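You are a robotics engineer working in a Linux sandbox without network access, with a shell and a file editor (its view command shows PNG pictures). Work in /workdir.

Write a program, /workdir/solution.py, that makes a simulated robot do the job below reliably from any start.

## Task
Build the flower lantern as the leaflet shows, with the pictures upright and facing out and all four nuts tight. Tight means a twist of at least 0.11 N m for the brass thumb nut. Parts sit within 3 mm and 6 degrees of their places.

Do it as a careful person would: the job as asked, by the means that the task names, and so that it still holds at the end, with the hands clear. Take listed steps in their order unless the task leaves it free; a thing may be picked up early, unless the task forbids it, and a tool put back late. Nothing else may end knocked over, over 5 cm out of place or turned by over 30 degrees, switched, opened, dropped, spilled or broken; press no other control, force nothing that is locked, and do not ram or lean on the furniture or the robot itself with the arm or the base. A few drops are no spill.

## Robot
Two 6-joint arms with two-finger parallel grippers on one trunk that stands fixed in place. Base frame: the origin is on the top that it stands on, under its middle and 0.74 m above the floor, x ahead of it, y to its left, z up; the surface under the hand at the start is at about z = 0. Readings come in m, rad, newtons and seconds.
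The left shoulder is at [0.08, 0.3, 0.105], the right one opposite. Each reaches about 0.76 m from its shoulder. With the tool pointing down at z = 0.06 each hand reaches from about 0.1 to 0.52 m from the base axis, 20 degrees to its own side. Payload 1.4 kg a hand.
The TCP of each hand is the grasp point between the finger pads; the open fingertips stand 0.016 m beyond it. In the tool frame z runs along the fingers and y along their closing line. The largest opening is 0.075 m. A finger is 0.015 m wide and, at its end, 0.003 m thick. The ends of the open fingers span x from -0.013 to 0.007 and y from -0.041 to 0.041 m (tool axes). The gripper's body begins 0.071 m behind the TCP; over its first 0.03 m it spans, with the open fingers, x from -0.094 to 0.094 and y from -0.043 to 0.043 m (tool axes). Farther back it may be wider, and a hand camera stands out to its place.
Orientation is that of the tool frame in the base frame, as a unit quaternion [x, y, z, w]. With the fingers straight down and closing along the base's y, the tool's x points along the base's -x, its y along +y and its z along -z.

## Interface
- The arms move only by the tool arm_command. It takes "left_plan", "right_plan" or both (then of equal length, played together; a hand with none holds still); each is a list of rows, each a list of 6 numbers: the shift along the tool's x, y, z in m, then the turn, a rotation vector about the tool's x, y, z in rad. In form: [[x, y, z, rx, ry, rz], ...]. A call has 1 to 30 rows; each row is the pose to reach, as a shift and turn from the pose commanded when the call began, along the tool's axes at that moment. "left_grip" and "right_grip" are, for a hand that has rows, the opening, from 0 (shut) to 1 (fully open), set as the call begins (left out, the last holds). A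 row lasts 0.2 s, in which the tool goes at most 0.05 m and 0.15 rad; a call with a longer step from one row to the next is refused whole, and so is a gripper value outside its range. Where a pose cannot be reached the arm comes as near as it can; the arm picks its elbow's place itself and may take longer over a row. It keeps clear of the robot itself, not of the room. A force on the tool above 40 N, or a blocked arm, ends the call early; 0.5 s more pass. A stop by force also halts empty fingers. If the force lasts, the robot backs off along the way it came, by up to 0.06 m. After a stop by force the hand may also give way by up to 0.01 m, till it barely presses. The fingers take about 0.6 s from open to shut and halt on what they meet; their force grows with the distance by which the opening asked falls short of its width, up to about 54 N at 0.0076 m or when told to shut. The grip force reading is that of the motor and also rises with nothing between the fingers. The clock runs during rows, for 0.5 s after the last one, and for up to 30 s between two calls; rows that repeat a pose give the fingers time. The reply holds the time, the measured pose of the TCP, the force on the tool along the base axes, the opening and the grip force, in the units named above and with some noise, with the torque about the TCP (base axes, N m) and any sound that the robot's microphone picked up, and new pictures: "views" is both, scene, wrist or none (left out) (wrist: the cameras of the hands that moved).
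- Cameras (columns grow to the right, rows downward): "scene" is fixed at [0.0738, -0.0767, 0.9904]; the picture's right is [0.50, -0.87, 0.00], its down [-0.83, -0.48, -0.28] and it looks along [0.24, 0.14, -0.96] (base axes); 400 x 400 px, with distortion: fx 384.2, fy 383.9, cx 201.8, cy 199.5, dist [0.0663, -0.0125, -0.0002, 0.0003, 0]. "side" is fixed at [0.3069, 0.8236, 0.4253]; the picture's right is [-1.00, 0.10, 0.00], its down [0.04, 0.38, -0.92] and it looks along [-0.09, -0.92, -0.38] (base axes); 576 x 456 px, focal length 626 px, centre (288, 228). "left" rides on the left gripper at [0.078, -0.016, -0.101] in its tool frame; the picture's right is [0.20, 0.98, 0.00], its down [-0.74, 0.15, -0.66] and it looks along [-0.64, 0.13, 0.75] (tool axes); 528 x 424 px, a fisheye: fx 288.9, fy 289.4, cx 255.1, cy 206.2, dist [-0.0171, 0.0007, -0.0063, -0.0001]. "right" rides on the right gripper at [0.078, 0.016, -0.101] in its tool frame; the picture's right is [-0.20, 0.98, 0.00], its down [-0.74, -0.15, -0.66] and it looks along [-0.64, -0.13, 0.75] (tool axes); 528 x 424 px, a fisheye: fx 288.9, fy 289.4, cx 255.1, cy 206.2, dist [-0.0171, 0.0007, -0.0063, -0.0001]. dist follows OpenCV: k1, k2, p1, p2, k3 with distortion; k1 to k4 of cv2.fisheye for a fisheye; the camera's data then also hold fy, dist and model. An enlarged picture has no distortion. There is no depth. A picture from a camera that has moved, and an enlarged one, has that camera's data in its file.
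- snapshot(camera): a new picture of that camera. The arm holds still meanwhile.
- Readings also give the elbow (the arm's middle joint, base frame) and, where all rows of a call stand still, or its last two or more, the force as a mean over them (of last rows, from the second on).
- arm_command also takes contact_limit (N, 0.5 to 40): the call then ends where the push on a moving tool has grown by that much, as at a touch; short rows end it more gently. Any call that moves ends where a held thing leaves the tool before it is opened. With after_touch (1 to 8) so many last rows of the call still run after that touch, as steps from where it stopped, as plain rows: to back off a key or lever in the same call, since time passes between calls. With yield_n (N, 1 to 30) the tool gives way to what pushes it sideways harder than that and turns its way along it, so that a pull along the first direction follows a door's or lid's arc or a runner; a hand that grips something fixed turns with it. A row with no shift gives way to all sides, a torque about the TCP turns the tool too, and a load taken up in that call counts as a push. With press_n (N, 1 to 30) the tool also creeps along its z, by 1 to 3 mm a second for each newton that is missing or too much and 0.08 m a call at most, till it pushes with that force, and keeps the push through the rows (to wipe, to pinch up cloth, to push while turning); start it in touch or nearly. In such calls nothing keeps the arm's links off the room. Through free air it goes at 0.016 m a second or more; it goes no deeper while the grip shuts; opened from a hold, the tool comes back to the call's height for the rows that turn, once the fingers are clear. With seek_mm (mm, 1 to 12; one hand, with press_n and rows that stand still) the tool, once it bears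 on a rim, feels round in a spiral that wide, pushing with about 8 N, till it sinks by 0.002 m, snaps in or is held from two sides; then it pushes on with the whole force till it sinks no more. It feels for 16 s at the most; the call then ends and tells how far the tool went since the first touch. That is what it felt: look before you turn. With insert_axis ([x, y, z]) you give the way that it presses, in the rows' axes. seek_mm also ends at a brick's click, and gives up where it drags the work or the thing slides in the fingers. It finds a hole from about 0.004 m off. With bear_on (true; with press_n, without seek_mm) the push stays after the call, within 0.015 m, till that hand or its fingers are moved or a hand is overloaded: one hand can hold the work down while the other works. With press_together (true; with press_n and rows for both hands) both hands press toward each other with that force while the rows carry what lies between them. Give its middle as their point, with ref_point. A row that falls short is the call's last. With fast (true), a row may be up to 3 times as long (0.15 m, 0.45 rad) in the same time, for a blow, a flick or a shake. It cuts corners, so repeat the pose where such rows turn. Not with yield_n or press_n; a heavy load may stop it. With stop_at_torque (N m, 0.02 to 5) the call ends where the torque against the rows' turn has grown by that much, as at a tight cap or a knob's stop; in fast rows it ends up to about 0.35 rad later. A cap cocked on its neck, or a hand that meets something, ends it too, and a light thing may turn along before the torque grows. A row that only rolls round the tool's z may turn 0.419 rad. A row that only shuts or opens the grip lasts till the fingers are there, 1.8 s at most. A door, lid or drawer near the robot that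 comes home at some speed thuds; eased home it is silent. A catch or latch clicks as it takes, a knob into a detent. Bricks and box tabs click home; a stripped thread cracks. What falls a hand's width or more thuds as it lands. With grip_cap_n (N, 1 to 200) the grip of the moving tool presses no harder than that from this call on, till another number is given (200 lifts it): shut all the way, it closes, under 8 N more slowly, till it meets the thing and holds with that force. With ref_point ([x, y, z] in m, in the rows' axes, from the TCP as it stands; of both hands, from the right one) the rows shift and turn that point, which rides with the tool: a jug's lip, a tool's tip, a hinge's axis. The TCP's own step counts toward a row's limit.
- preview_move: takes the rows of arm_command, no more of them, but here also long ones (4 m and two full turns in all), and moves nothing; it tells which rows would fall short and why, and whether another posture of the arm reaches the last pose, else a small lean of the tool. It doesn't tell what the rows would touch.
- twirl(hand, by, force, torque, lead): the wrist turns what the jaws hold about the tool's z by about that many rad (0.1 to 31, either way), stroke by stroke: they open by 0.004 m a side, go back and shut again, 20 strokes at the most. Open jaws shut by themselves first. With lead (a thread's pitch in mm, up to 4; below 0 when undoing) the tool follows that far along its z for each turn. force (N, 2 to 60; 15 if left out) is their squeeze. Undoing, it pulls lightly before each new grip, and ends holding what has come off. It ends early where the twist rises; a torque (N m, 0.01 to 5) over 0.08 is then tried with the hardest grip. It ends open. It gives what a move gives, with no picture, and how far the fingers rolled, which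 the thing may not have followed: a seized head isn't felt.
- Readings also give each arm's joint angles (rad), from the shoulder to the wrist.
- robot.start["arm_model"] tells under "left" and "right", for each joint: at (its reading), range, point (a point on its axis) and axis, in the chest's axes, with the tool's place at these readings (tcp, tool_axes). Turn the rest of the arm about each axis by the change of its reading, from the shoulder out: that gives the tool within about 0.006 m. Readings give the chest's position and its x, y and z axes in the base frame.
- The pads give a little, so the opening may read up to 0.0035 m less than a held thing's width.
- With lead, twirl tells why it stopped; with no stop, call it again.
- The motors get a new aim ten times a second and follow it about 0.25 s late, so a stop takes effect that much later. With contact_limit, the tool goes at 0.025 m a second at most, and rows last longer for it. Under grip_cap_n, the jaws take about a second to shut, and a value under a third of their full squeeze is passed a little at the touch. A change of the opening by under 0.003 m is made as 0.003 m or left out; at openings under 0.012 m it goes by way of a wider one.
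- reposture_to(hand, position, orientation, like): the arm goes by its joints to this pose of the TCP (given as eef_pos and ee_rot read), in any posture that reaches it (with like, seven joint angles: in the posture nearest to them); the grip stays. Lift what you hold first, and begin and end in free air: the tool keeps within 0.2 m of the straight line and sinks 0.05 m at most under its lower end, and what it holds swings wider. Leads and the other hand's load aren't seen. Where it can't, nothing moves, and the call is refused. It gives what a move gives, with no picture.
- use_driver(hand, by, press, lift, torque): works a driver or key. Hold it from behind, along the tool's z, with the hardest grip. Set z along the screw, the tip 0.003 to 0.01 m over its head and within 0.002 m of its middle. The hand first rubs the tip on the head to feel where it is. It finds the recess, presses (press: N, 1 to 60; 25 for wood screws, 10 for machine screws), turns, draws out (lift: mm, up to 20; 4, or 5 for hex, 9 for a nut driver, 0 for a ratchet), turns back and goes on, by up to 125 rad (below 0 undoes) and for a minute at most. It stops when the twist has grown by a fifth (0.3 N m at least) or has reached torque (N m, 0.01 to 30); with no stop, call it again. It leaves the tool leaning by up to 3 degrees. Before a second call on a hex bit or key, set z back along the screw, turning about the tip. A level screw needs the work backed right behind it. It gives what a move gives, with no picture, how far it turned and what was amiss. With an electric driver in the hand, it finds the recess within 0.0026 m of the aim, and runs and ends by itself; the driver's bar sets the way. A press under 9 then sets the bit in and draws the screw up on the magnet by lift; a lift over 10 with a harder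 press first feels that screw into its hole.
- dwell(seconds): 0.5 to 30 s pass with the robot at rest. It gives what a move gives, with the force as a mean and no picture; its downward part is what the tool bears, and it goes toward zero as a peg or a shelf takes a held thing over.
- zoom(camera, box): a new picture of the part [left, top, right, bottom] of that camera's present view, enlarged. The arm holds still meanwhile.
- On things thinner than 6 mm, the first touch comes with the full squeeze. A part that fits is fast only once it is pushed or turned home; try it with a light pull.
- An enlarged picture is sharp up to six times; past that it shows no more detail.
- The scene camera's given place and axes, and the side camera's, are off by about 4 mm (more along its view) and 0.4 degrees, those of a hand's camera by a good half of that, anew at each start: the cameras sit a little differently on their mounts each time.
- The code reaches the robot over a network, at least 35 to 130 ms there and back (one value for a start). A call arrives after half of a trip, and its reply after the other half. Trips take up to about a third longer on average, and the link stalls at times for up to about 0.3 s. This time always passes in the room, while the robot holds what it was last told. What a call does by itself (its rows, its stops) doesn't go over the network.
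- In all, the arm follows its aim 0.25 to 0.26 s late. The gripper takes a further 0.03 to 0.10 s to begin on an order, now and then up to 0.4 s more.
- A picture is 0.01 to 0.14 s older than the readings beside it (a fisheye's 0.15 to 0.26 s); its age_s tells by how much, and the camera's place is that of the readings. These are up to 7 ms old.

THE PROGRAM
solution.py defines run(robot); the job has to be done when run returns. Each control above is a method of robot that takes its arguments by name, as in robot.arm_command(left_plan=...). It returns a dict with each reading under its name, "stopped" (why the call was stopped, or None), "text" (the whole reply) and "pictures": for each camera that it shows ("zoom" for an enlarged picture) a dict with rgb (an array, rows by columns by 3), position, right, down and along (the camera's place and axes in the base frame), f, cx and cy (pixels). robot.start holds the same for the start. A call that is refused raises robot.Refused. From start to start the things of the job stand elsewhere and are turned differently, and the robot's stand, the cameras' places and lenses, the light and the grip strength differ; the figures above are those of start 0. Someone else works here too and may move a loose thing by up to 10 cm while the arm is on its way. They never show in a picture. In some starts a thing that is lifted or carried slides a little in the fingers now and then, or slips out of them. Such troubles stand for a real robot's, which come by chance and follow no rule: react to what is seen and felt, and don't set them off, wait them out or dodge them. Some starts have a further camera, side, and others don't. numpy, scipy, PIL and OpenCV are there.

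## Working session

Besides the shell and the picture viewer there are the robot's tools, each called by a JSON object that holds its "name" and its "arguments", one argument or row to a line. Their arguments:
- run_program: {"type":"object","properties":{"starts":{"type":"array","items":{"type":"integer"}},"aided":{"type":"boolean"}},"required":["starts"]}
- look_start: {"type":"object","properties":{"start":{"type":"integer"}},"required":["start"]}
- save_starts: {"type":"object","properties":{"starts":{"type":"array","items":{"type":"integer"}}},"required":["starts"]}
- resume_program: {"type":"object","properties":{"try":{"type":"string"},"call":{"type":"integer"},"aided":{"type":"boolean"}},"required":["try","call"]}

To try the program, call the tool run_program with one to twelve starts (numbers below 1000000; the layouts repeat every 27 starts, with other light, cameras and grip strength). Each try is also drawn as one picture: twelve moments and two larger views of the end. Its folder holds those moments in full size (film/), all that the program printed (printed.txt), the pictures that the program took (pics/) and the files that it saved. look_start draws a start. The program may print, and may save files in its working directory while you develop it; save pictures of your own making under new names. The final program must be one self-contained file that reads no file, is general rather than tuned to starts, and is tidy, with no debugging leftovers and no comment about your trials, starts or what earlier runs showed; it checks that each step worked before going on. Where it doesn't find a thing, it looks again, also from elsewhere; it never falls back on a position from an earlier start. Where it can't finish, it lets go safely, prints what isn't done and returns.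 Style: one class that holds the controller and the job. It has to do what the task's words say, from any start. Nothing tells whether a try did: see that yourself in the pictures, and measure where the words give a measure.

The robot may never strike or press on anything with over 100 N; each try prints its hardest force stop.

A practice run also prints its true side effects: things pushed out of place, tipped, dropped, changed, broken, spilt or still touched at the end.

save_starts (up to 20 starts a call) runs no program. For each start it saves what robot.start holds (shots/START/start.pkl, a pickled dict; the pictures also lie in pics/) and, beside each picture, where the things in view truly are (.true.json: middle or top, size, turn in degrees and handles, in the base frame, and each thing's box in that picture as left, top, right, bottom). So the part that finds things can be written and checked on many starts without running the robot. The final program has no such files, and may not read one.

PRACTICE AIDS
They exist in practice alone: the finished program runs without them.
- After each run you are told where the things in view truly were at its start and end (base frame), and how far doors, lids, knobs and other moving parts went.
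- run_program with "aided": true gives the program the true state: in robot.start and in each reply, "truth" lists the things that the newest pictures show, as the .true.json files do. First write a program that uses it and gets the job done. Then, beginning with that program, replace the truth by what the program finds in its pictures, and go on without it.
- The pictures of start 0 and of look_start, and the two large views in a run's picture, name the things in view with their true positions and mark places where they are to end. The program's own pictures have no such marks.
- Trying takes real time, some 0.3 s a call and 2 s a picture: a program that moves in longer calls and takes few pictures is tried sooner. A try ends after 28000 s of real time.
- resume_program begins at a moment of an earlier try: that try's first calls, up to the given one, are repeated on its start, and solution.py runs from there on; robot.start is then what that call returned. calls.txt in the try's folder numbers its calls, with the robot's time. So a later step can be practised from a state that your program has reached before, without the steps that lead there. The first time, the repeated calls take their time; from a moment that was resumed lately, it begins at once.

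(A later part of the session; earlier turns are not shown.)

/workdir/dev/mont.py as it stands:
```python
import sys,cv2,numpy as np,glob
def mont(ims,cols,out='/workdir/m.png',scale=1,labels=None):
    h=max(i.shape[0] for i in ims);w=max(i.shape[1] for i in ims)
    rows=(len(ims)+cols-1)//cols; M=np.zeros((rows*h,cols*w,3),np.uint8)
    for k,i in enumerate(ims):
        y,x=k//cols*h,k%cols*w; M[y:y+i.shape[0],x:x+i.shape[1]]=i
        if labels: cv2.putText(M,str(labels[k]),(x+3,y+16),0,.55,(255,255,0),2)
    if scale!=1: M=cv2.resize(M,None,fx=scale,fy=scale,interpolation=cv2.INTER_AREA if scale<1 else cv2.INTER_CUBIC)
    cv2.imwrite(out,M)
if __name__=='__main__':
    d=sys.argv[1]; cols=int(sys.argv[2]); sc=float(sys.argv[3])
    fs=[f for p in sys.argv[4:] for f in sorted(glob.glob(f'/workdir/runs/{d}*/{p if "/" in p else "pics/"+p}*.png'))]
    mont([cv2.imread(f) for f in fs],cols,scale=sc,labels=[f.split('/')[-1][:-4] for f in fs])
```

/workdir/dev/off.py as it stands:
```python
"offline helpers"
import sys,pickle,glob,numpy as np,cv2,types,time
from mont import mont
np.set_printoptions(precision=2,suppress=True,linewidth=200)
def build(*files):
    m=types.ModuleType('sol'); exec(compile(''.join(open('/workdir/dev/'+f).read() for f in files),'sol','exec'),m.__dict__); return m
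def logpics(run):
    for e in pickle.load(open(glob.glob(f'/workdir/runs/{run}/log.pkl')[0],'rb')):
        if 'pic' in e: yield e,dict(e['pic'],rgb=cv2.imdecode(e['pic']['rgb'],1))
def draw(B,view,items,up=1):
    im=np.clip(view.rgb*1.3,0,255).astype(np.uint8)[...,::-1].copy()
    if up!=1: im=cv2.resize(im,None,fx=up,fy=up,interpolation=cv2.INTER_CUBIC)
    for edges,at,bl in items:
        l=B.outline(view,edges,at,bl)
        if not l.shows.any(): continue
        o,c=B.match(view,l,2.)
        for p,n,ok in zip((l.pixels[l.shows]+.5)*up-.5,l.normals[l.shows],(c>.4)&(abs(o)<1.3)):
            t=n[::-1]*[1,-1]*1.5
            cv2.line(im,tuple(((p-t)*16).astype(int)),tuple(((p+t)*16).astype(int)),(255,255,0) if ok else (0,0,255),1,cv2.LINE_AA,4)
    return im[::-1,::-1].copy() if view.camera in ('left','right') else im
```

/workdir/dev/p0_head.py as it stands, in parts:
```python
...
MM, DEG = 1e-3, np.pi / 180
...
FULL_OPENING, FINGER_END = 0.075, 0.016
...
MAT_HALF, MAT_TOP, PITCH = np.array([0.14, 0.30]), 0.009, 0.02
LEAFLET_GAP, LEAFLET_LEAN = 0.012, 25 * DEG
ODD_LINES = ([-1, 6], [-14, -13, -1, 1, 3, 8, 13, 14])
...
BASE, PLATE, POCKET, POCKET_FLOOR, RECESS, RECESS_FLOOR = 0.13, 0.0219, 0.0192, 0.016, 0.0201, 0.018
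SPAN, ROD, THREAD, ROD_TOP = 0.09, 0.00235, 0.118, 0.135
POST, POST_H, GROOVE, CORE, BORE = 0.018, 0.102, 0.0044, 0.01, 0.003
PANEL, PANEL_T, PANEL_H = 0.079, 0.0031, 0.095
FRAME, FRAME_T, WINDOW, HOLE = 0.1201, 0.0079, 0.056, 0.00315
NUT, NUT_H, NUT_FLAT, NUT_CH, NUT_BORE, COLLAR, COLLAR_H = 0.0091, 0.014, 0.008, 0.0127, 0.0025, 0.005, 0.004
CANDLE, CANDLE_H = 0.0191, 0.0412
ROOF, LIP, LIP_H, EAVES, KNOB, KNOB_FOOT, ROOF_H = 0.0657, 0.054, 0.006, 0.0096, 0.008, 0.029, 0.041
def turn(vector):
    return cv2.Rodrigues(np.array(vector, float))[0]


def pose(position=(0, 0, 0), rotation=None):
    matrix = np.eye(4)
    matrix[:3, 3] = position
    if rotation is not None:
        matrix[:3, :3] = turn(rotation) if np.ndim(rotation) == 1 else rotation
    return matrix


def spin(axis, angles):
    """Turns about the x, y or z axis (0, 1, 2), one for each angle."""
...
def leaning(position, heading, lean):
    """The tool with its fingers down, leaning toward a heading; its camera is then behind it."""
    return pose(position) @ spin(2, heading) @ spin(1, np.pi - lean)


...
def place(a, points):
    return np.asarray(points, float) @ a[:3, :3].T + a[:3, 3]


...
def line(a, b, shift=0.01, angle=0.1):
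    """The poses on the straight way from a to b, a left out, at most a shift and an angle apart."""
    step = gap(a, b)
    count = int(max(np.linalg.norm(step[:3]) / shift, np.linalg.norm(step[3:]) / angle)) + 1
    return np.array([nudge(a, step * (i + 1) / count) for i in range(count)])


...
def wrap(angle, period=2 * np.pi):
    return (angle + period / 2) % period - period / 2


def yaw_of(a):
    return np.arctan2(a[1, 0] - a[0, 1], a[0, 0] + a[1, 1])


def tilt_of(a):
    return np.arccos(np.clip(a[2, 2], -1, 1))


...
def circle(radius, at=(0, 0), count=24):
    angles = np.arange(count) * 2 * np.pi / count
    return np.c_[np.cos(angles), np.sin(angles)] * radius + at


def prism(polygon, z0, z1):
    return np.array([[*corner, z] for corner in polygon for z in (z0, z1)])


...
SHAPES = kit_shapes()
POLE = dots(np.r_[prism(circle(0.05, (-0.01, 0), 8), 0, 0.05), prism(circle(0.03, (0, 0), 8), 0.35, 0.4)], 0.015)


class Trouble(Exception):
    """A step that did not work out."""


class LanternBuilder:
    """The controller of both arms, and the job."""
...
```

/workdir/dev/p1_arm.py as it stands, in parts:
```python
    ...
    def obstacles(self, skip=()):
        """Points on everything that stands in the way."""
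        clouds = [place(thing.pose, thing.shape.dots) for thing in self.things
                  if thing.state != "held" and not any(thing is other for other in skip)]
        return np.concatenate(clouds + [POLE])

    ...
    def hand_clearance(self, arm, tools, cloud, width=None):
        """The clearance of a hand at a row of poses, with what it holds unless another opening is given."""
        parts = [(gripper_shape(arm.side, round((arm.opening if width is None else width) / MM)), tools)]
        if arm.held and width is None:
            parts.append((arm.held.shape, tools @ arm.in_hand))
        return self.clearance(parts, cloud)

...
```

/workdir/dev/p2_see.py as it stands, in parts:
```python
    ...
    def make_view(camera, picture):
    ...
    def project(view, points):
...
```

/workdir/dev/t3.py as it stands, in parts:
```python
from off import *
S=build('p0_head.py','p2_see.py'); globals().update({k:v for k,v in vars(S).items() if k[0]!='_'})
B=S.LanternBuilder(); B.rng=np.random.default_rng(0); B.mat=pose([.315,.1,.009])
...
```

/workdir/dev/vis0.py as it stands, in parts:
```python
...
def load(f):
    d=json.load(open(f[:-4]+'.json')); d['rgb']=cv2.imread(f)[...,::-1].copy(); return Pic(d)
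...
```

View /workdir/m.png

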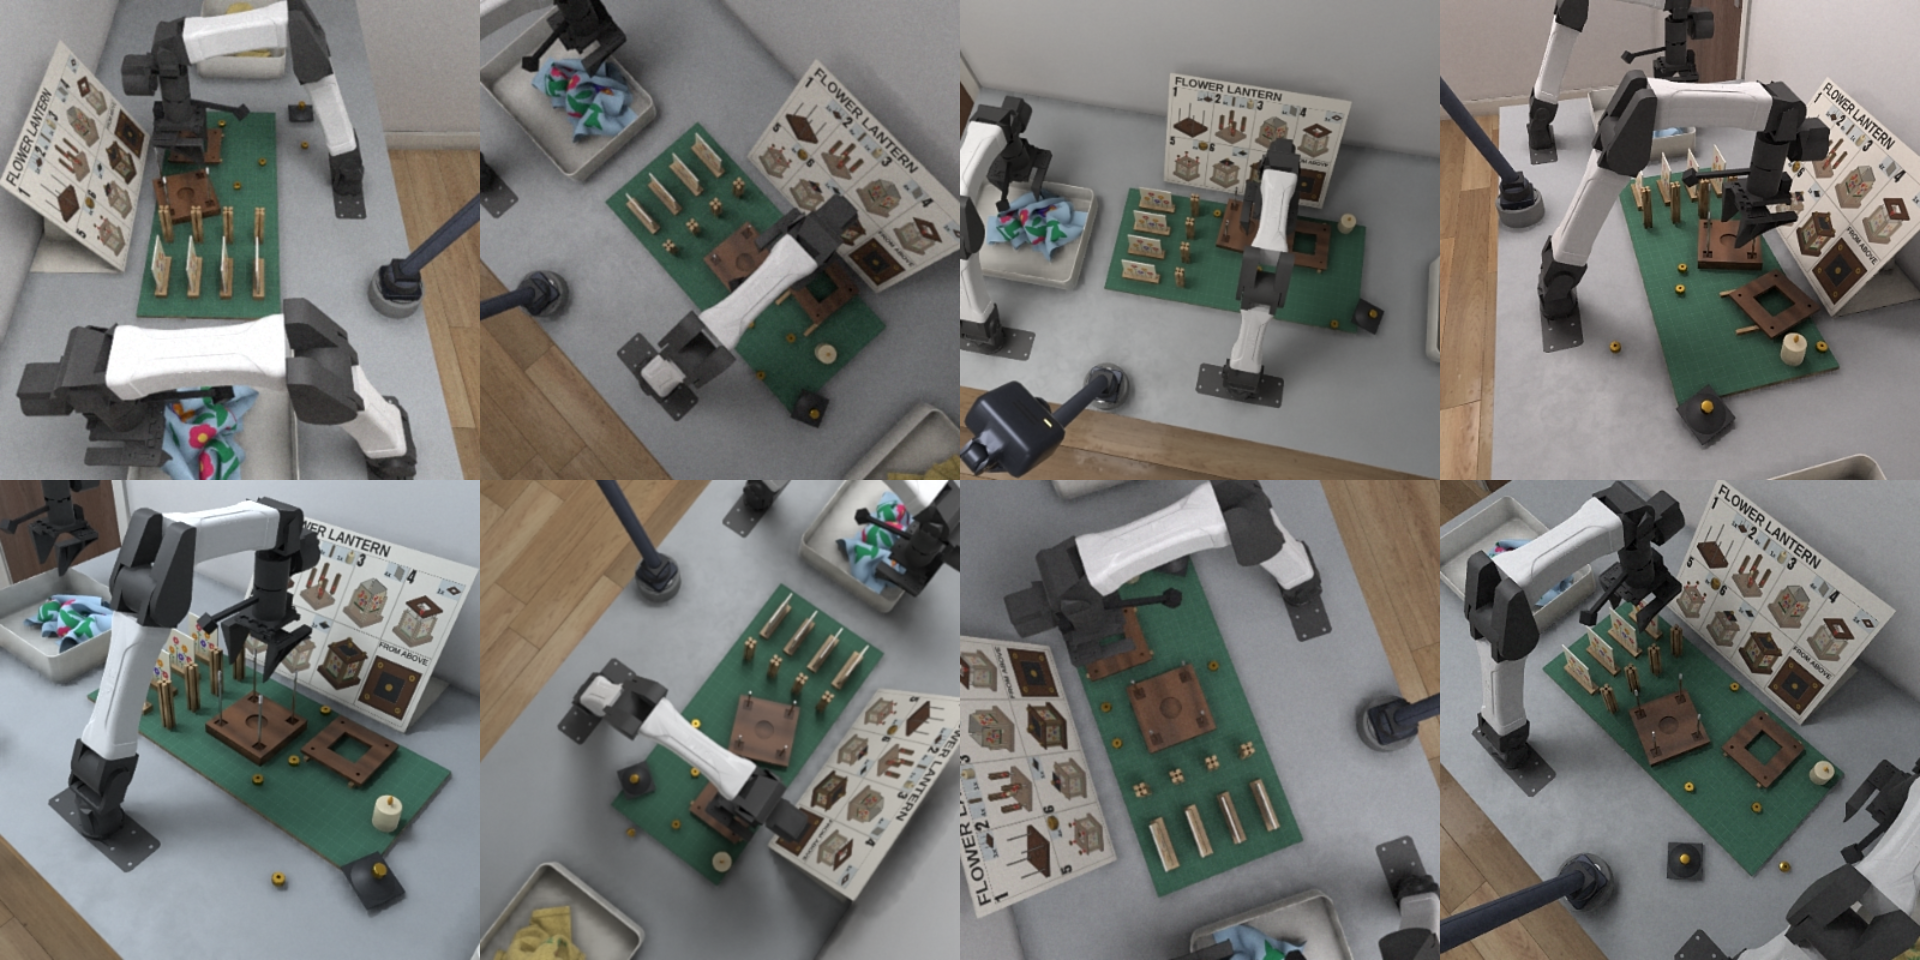

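```bash
cd /workdir/dev; cat > truth.py <<'E'

# ---- development only: things from the truth
def things_from_truth(B, truth):
    kinds = {'base': 'base', 'post': 'post', 'panel': 'panel', 'frame': 'frame', 'nut': 'nut', 'candle': 'candle', 'roof': 'roof'}
    seen = {(t['name'], tuple(t['centre'])): t for t in truth}
    out = []
    for t in seen.values():
        kind = next((k for k in kinds if t['name'].endswith(k)), None)
        if kind is None: continue
        R = turn(Z * t['yaw'] * DEG)
        if kind == 'panel': R = R @ turn(-X * 3 * DEG)
        if kind == 'nut': R = R @ turn(X * t['tilt'] * DEG)
        at = pose(t['centre'], R) @ pose(-Z * t['size'][2] / 2)
        if kind != 'panel' and t['tilt'] == 0: at[2, 3] = round(t['foot_top_z'][0] / .009) * .009
        out.append(Record(kind=kind, pose=at, shape=SHAPES[kind], state='loose'))
    return out
def mat_from(things):
    P = np.array(sorted(t.pose[:3, 3].tolist() for t in things if t.kind == 'post'))
    yaw = np.arctan2(*(P[-1] - P[0])[1::-1])
    return pose([*P.mean(0)[:2], MAT_TOP], Z * yaw) @ pose(-Y * .125)
E
cat >> off.py <<'E'
import json,os
PARTS=sorted(f for f in os.listdir('/workdir/dev') if f[0]=='p' and f[1].isdigit() and f[2]=='_')
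S=build(*PARTS,'truth.py'); globals().update({k:v for k,v in vars(S).items() if k[0]!='_'})
def truth_of(s): return [t for f in glob.glob(f'/workdir/shots/{s}/pics/*.true.json') for t in json.load(open(f))['things']]
def fake(s):
    d=pickle.load(open(f'/workdir/shots/{s}/start.pkl','rb')); B=S.LanternBuilder(types.SimpleNamespace(start=d))
    B.things=things_from_truth(B,truth_of(s)); B.mat=mat_from(B.things); B.base=next(t for t in B.things if t.kind=='base'); return B
LAYOUTS=[s for s in range(27) if s!=15]
E
sed -i '2,3d' t3.py; sed -i '1a B=fake(3)' t3.py
cat > t7.py <<'E'
from off import *
ims=[]
for s in (0,1,13,16):
    B=fake(s); d=B.robot.start
    for cam in ('scene','side'):
        v=B.make_view(cam,d['pictures'][cam]); im=v.rgb[...,::-1].astype(np.uint8).copy()
        for y in (-.2,.2):
            for p in B.project(v,place(B.mat,[[.152+z*np.tan(25*DEG),y,z-.009] for z in np.arange(0,.26,.02)])): cv2.circle(im,tuple(p.astype(int)),1,(0,0,255),-1)
        for p in B.project(v,S.POLE): cv2.circle(im,tuple(p.astype(int)),0,(0,255,255),-1)
        ims.append(im)
mont(ims,4,scale=.75)
print({k:len(v.dots) for k,v in SHAPES.items()},len(POLE))
E
time python3 t7.py
```

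```text
{'base': 1866, 'post': 354, 'panel': 340, 'frame': 1640, 'nut': 76, 'candle': 384, 'roof': 620} 599
real	0m0.954s
user	0m0.998s
sys	0m0.095s
```

View /workdir/m.png

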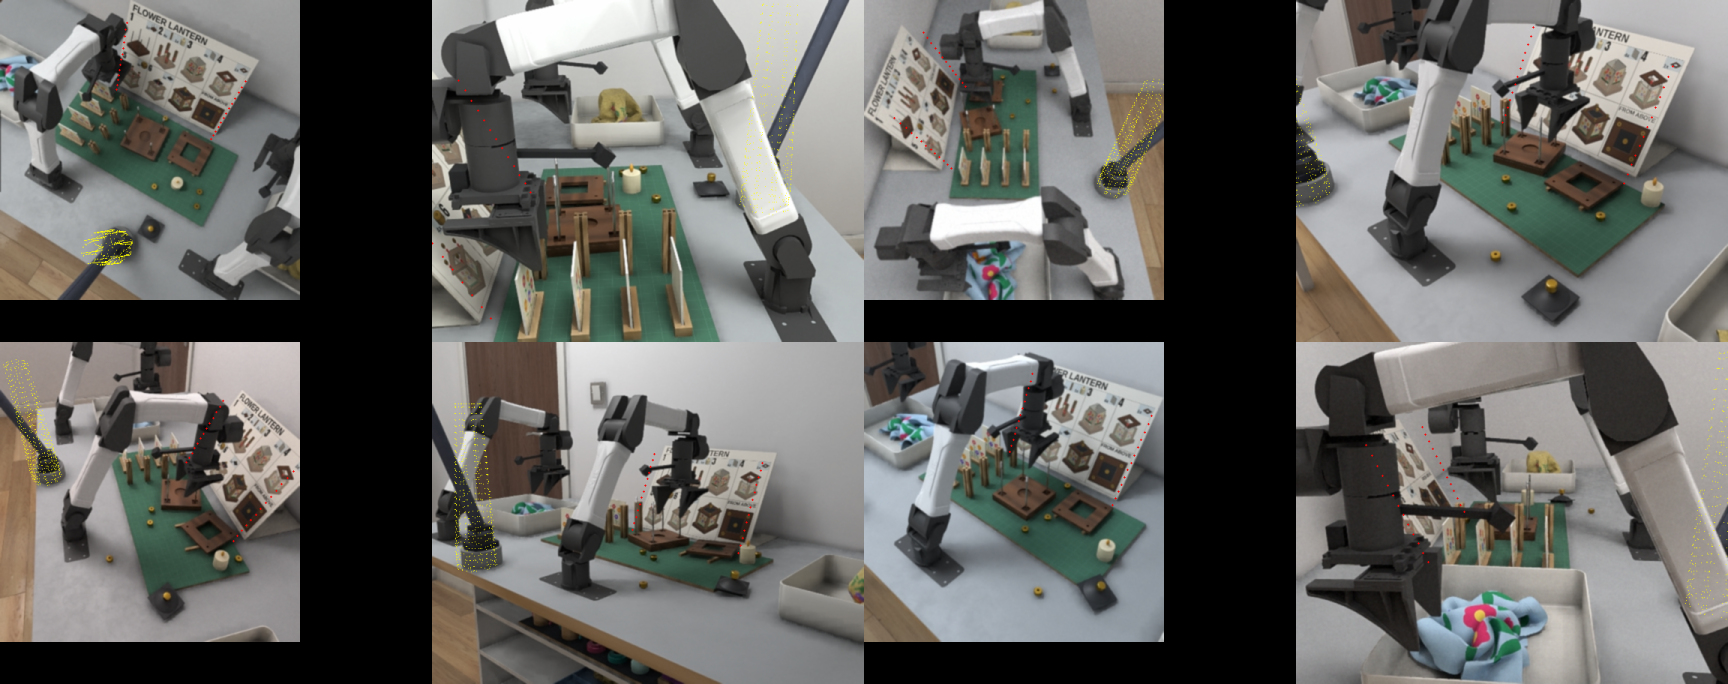

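```bash
cd /workdir/dev; python3 - <<'E'
s=open('p0_head.py').read()
s=s.replace("0.012, 25 * DEG","0.015, 30 * DEG").replace("circle(0.05, (-0.01, 0), 8), 0, 0.05), prism(circle(0.03, (0, 0), 8)","circle(0.05, (-0.005, 0), 8), 0, 0.05), prism(circle(0.03, (-0.08, 0), 8)")
s=s.replace('''

class Trouble(''','''

def grasp(spot, heading, lean, lowest):
    """The tool's pose that pinches over a spot, with the lowest corner of its fingertips at a given height."""
    tool = leaning([*spot, 0], heading, lean) @ pose([0.001, 0, -0.011])
    return pose(Z * (lowest - place(tool, [[0.007, 0, FINGER_END], [-0.0055, 0, FINGER_END]])[:, 2].min())) @ tool


def handling(width, force, symmetry, drop, spots, headings, leans, best_lean, tips):
    """How a kind of part is held, how many turns leave it looking the same, and how far it is lowered into place."""
    options = list(itertools.product(spots, headings, leans, tips))
    return Record(width=width, force=force, turns=spin(2, np.arange(symmetry) * 2 * np.pi / symmetry), drop=drop,
                  grasps=np.array([grasp(spot, heading * DEG, lean * DEG, tip) for spot, heading, lean, tip in options]),
                  costs=np.array([abs(lean - best_lean) / 20 + 0.3 * (spots.index(spot) > 0) + 0.3 * tips.index(tip)
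                                  for spot, _, lean, tip in options]))


MIDDLE, BAR = [(0, 0)], (FRAME + WINDOW) / 4
HANDLING = dict(
    candle=handling(2 * CANDLE, 20, 24, 0.075, MIDDLE, [0], range(0, 50, 5), 15, [0.022, 0.03]),
    post=handling(POST, 30, 4, 0.124, MIDDLE, [0], range(5, 60, 5), 15, [0.06, 0.072]),
    panel=handling(PANEL_T, 30, 1, 0.101, MIDDLE + [(0.012, 0), (-0.012, 0)], [0, 180], range(-45, 60, 5), 15, [0.072, 0.06]),
    frame=handling((FRAME - WINDOW) / 2, 50, 4, 0.024, [(0, BAR)], [0, 180], range(0, 45, 5), 5, [-0.004]),
    nut=handling(2 * NUT, 25, 24, 0.016, MIDDLE, [0], range(0, 50, 5), 10, [0.003]),
    roof=handling(2 * KNOB, 40, 4, 0.02, MIDDLE, range(0, 90, 15), range(0, 45, 5), 10, [0.027]))
ROOM = 0.016


class Trouble(''')
open('p0_head.py','w').write(s)
E
cat > p4_plan.py <<'E'
    # ------------------------------------------------------------------ planning

    def seats(self, kind, base=None):
        """Where the parts of a kind belong."""
        top = POCKET_FLOOR + POST_H
        first = dict(candle=pose(Z * RECESS_FLOOR), post=pose([SPAN / 2, SPAN / 2, POCKET_FLOOR]),
                     panel=pose([0, -SPAN / 2, PLATE]), frame=pose(Z * top),
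                     nut=pose([SPAN / 2, SPAN / 2, top + FRAME_T]), roof=pose(Z * (top + FRAME_T - LIP_H)))[kind]
        return (self.base.pose if base is None else base) @ spin(2, np.arange(COUNTS[kind]) * np.pi / 2) @ first

    def strain(self, arm, tools, *heights):
        """A cost for holding poses at several heights: low where the joints are well within their ranges."""
        q = self.aim(arm, np.array([pose(Z * height) @ tools for height in heights]))
        slack = self.slack(q).min(0)
        return np.where(slack > 0.025, 0.06 / (abs(slack) + 0.02) + 0.25 * abs(q[0, ..., 5]), np.inf)

    def plans(self, thing, goals, drop, arms=None, grasps=None):
        """Ways to take a thing to one of some poses, the best first: which hand, its grasp, its start and its end."""
        how, options = HANDLING[thing.kind], []
        grasps, costs = (how.grasps, how.costs) if grasps is None else (grasps, np.zeros(len(grasps)))
        starts, ends = thing.pose @ how.turns, (goals[:, None] @ how.turns).reshape(-1, 4, 4)
        for arm in arms or self.arms.values():
            take = self.strain(arm, starts @ grasps[:, None], 0, 0.035)
            give = self.strain(arm, ends @ grasps[:, None], drop, 0)
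            total = costs[:, None, None] + take[:, :, None] + give[:, None]
            options += [(total[g, s, e], arm.name, g, s, e) for g, s, e in np.argwhere(np.isfinite(total))]
        cloud, around = self.obstacles([thing]), self.obstacles([thing])

        @functools.lru_cache(maxsize=None)
        def clear(name, g, index, giving):
            at, height = (ends[index], drop) if giving else (starts[index], 0.035)
            tools = line(at @ grasps[g], pose(Z * height) @ at @ grasps[g], 0.012)
            tools = np.r_[[at @ grasps[g]], tools]
            return self.hand_clearance(self.arms[name], tools, around if giving else cloud, how.width + ROOM) > 0.0025

        for cost, name, g, s, e in sorted(options):
            if clear(name, g, s, False) and clear(name, g, e, True):
                yield Record(cost=cost, arm=self.arms[name], grasp=grasps[g], start=starts[s], end=ends[e],
                             seat=e // len(how.turns), turn=how.turns[e % len(how.turns)])

E
sed -i 's/^MIDDLE, BAR = /COUNTS = dict(base=1, candle=1, post=4, panel=4, frame=1, nut=4, roof=1)\nMIDDLE, BAR = /' p0_head.py
cat > t8.py <<'E'
from off import *
def lean(G): return round(np.arctan2(-G[2,0],-G[2,2])/DEG)
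for s in LAYOUTS:
    B=fake(s); t0=time.time(); line_=''
    foot=np.array([.06,.3*np.sign(B.mat[1,3])]); d=B.base.pose[:2,3]-foot; rel=wrap(yaw_of(B.base.pose)-np.arctan2(d[1],d[0]),np.pi/2)
    if len(sys.argv)>1: B.base.pose=B.base.pose@spin(2,np.pi/4-rel)
    for kind in ('candle','post','panel','frame','nut','roof'):
        line_+=f' {kind[:4]}:'; free=list(range(COUNTS[kind]))
        for t in sorted([t for t in B.things if t.kind==kind],key=lambda t:t.pose[0,3]):
            if tilt_of(t.pose)>1: line_+='flip '; continue
            p=next(B.plans(t,B.seats(kind)[free],HANDLING[kind].drop),None)
            if p: line_+=f'{p.arm.name[0]}{lean(p.grasp)} '; t.pose=p.end; free.pop(p.seat)
            else: line_+='XX '; t.pose=B.seats(kind)[free.pop(0)]
    print(f'{s:2d} r {np.hypot(*d):.2f} rel {rel/DEG:3.0f}',line_,round(time.time()-t0,1))
E
python3 t8.py; echo; python3 t8.py 1
```

```text
 0 r 0.35 rel  38  cand:l20  post:l25 l25 l25 l30  pane:l15 l20 l25 l30  fram:l10  nut:l10 l15 l15 XX  roof:l15  0.5
 1 r 0.38 rel   9  cand:r20  post:r20 r20 r25 r30  pane:r20 XX XX XX  fram:r10  nut:r10 r10 r15 r20  roof:r15  0.3
 2 r 0.39 rel  17  cand:r20  post:l20 l25 l25 l30  pane:l25 l20 XX XX  fram:r20  nut:l10 flip l10 r25  roof:l20  0.2
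 3 r 0.32 rel  38  cand:r20  post:l25 l25 l25 l30  pane:l15 l20 l20 l25  fram:l10  nut:l10 r45 l10 l15  roof:l15  0.5
 4 r 0.26 rel -41  cand:r20  post:l20 l25 l25 l30  pane:l20 l15 l20 XX  fram:l10  nut:l10 l10 l10 l10  roof:l15  0.3
 5 r 0.32 rel  38  cand:l20  post:l25 l25 l25 l30  pane:l15 l20 l20 l25  fram:l20  nut:l10 r40 l10 l25  roof:l15  0.6
 6 r 0.39 rel  32  cand:XX  post:l25 l25 l30 l35  pane:l20 l25 l25 XX  fram:l15  nut:l10 l15 l15 l20  roof:l20  0.4
 7 r 0.38 rel  21  cand:XX  post:l20 l25 l25 l30  pane:l20 l20 l30 XX  fram:l10  nut:l10 l10 l20 r45  roof:l20  0.8
 8 r 0.31 rel -12  cand:r20  post:r20 r20 r20 r25  pane:r20 XX XX XX  fram:r5  nut:r10 r10 r10 r10  roof:r15  0.3
 9 r 0.39 rel -12  cand:r20  post:r20 r25 r25 r30  pane:r25 XX XX XX  fram:r10  nut:r10 r10 r40 XX  roof:r20  0.4
10 r 0.31 rel  -9  cand:r20  post:r20 r20 r20 r25  pane:r20 XX XX XX  fram:r5  nut:flip r10 r10 XX  roof:r15  0.4
11 r 0.34 rel -23  cand:r20  post:r20 r25 r25 r25  pane:r25 l45 XX XX  fram:r10  nut:r40 r10 r10 r15  roof:r15  0.4
12 r 0.30 rel  38  cand:r20  post:l20 l25 l25 l25  pane:l15 l20 l20 l25  fram:l5  nut:l10 l10 l10 l10  roof:l15  0.2
13 r 0.37 rel -28  cand:r20  post:r20 r25 r25 r30  pane:r25 r35 XX XX  fram:r10  nut:r10 r10 r40 r15  roof:r15  0.3
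14 r 0.39 rel  -2  cand:r20  post:r20 r20 r30 r30  pane:r25 XX XX XX  fram:r15  nut:r10 r10 r20 r20  roof:r20  0.3
16 r 0.31 rel   8  cand:r20  post:r20 r20 r20 r25  pane:r20 XX XX XX  fram:r5  nut:r10 r35 XX r15  roof:r15  0.5
17 r 0.34 rel -36  cand:r20  post:l25 l25 l25 l30  pane:l20 l15 l25 XX  fram:l10  nut:l10 l10 l10 l15  roof:l15  0.2
18 r 0.32 rel  13  cand:r20  post:l20 l20 l20 l25  pane:l20 l15 XX XX  fram:l15  nut:l10 flip l15 l15  roof:l15  0.2
19 r 0.35 rel  43  cand:r25  post:l25 l25 l25 l35  pane:l20 l20 l30 XX  fram:l15  nut:l10 l15 l15 r40  roof:r30  0.3
20 r 0.36 rel  33  cand:l20  post:l20 l25 l30 l30  pane:l20 l25 l20 XX  fram:XX  nut:l10 flip l15 l20  roof:l15  0.2
21 r 0.31 rel  -9  cand:r20  post:r20 r20 r20 r25  pane:r20 XX XX XX  fram:r5  nut:r10 r10 r10 r45  roof:r15  0.4
22 r 0.37 rel  -1  cand:r20  post:r20 r20 r25 r25  pane:r25 l45 XX XX  fram:r10  nut:r15 flip r10 r15  roof:r15  0.2
23 r 0.32 rel -10  cand:r20  post:r20 r20 r20 r25  pane:r20 XX XX XX  fram:r5  nut:r10 r10 r45 r10  roof:r15  0.3
24 r 0.36 rel -24  cand:r20  post:r20 r25 r25 r30  pane:r25 l45 XX XX  fram:r10  nut:r10 r10 XX XX  roof:r15  0.5
25 r 0.28 rel -22  cand:l20  post:l20 l20 l25 l25  pane:l15 l15 l30 XX  fram:l10  nut:l10 l10 r15 l10  roof:l10  0.3
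26 r 0.34 rel -10  cand:r20  post:r20 r25 r20 r25  pane:r20 XX XX XX  fram:r10  nut:r10 r10 r15 r15  roof:r15  0.2

 0 r 0.35 rel  38  cand:l20  post:l25 l25 l25 l35  pane:l20 l20 l25 l25  fram:l10  nut:l10 l15 l15 XX  roof:l15  0.5
 1 r 0.38 rel   9  cand:r20  post:r25 r25 r25 XX  pane:r25 r35 XX XX  fram:r10  nut:r10 r15 r10 r20  roof:r15  0.3
 2 r 0.39 rel  17  cand:r20  post:l30 l30 l25 l40  pane:l20 l20 l30 XX  fram:r20  nut:l10 flip l15 r25  roof:l20  0.2
 3 r 0.32 rel  38  cand:r20  post:l25 l25 l25 l30  pane:l15 l15 l25 l20  fram:l5  nut:l10 r45 l10 l15  roof:l15  0.6
 4 r 0.26 rel -41  cand:r20  post:l20 l20 l25 l35  pane:l20 l15 l20 XX  fram:l10  nut:l10 l10 l10 l10  roof:l15  0.3
 5 r 0.32 rel  38  cand:l20  post:l25 l25 l25 l30  pane:l15 l15 l25 l20  fram:l5  nut:l10 r35 l10 l25  roof:l15  0.5
 6 r 0.39 rel  32  cand:XX  post:l30 l30 l25 l40  pane:l20 l20 l30 XX  fram:l15  nut:l10 l15 l15 l20  roof:l20  0.5
 7 r 0.38 rel  21  cand:XX  post:l25 l30 l25 l35  pane:l20 l20 l30 XX  fram:l10  nut:l10 l15 l20 r45  roof:l20  0.8
 8 r 0.31 rel -12  cand:r20  post:r25 r25 r30 r25  pane:r20 r30 XX XX  fram:r5  nut:r10 r10 r10 r10  roof:r15  0.3
 9 r 0.39 rel -12  cand:r20  post:r30 r30 r25 r40  pane:r25 r35 XX XX  fram:r10  nut:r10 r15 r40 XX  roof:r20  0.5
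10 r 0.31 rel  -9  cand:r20  post:r25 r25 r30 r25  pane:r20 r30 XX XX  fram:r5  nut:flip r10 r10 r5  roof:r15  0.3
11 r 0.34 rel -23  cand:r20  post:r25 r25 r25 r35  pane:r25 r30 XX XX  fram:r5  nut:r45 r10 r10 XX  roof:r15  0.6
12 r 0.30 rel  38  cand:r20  post:l20 l25 l30 l30  pane:l15 l15 l25 l20  fram:l5  nut:l10 l10 l5 l10  roof:l15  0.4
13 r 0.37 rel -28  cand:r20  post:r25 r25 r25 r35  pane:r25 r35 XX XX  fram:r10  nut:r10 r15 r40 r15  roof:r15  0.3
14 r 0.39 rel  -2  cand:r20  post:r30 r30 r25 r40  pane:r25 r35 XX XX  fram:r10  nut:r10 r15 r15 r20  roof:r20  0.2
16 r 0.31 rel   8  cand:r20  post:r25 r25 r30 r25  pane:r20 r30 XX XX  fram:r5  nut:r10 r10 r0 r15  roof:r15  0.5
17 r 0.34 rel -36  cand:r20  post:l25 l25 l25 l30  pane:l20 l15 l25 l25  fram:l10  nut:l10 l10 l10 l15  roof:l15  0.2
18 r 0.32 rel  13  cand:r20  post:l25 l25 l25 l30  pane:l20 l15 l25 XX  fram:l15  nut:l10 flip l15 l15  roof:l15  0.2
19 r 0.35 rel  43  cand:r25  post:l25 l25 l25 l35  pane:l20 l20 l25 XX  fram:l15  nut:l10 l15 l15 r40  roof:r30  0.4
20 r 0.36 rel  33  cand:l20  post:l25 l25 l25 l35  pane:l20 l20 l30 XX  fram:XX  nut:l10 flip l15 r20  roof:l15  0.2
21 r 0.31 rel  -9  cand:r20  post:r25 r25 r30 r25  pane:r20 r30 XX XX  fram:r5  nut:r10 r10 r10 XX  roof:r15  0.4
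22 r 0.37 rel  -1  cand:r20  post:r25 r25 r25 r35  pane:r25 r35 XX XX  fram:r10  nut:r10 flip r15 r15  roof:r15  0.3
23 r 0.32 rel -10  cand:r20  post:r25 r25 r30 r25  pane:r20 r30 XX XX  fram:r5  nut:r10 r10 r10 r15  roof:r15  0.2
24 r 0.36 rel -24  cand:r20  post:r25 r25 r25 r35  pane:r25 r30 XX XX  fram:r10  nut:r10 r10 r45 XX  roof:r15  0.7
25 r 0.28 rel -22  cand:l20  post:l20 l20 l30 l30  pane:l15 l15 l20 l20  fram:l5  nut:l10 l10 r20 l10  roof:l10  0.3
26 r 0.34 rel -10  cand:r20  post:r25 r25 r25 r30  pane:r25 r30 XX XX  fram:r5  nut:r10 r10 r10 r15  roof:r15  0.2
```

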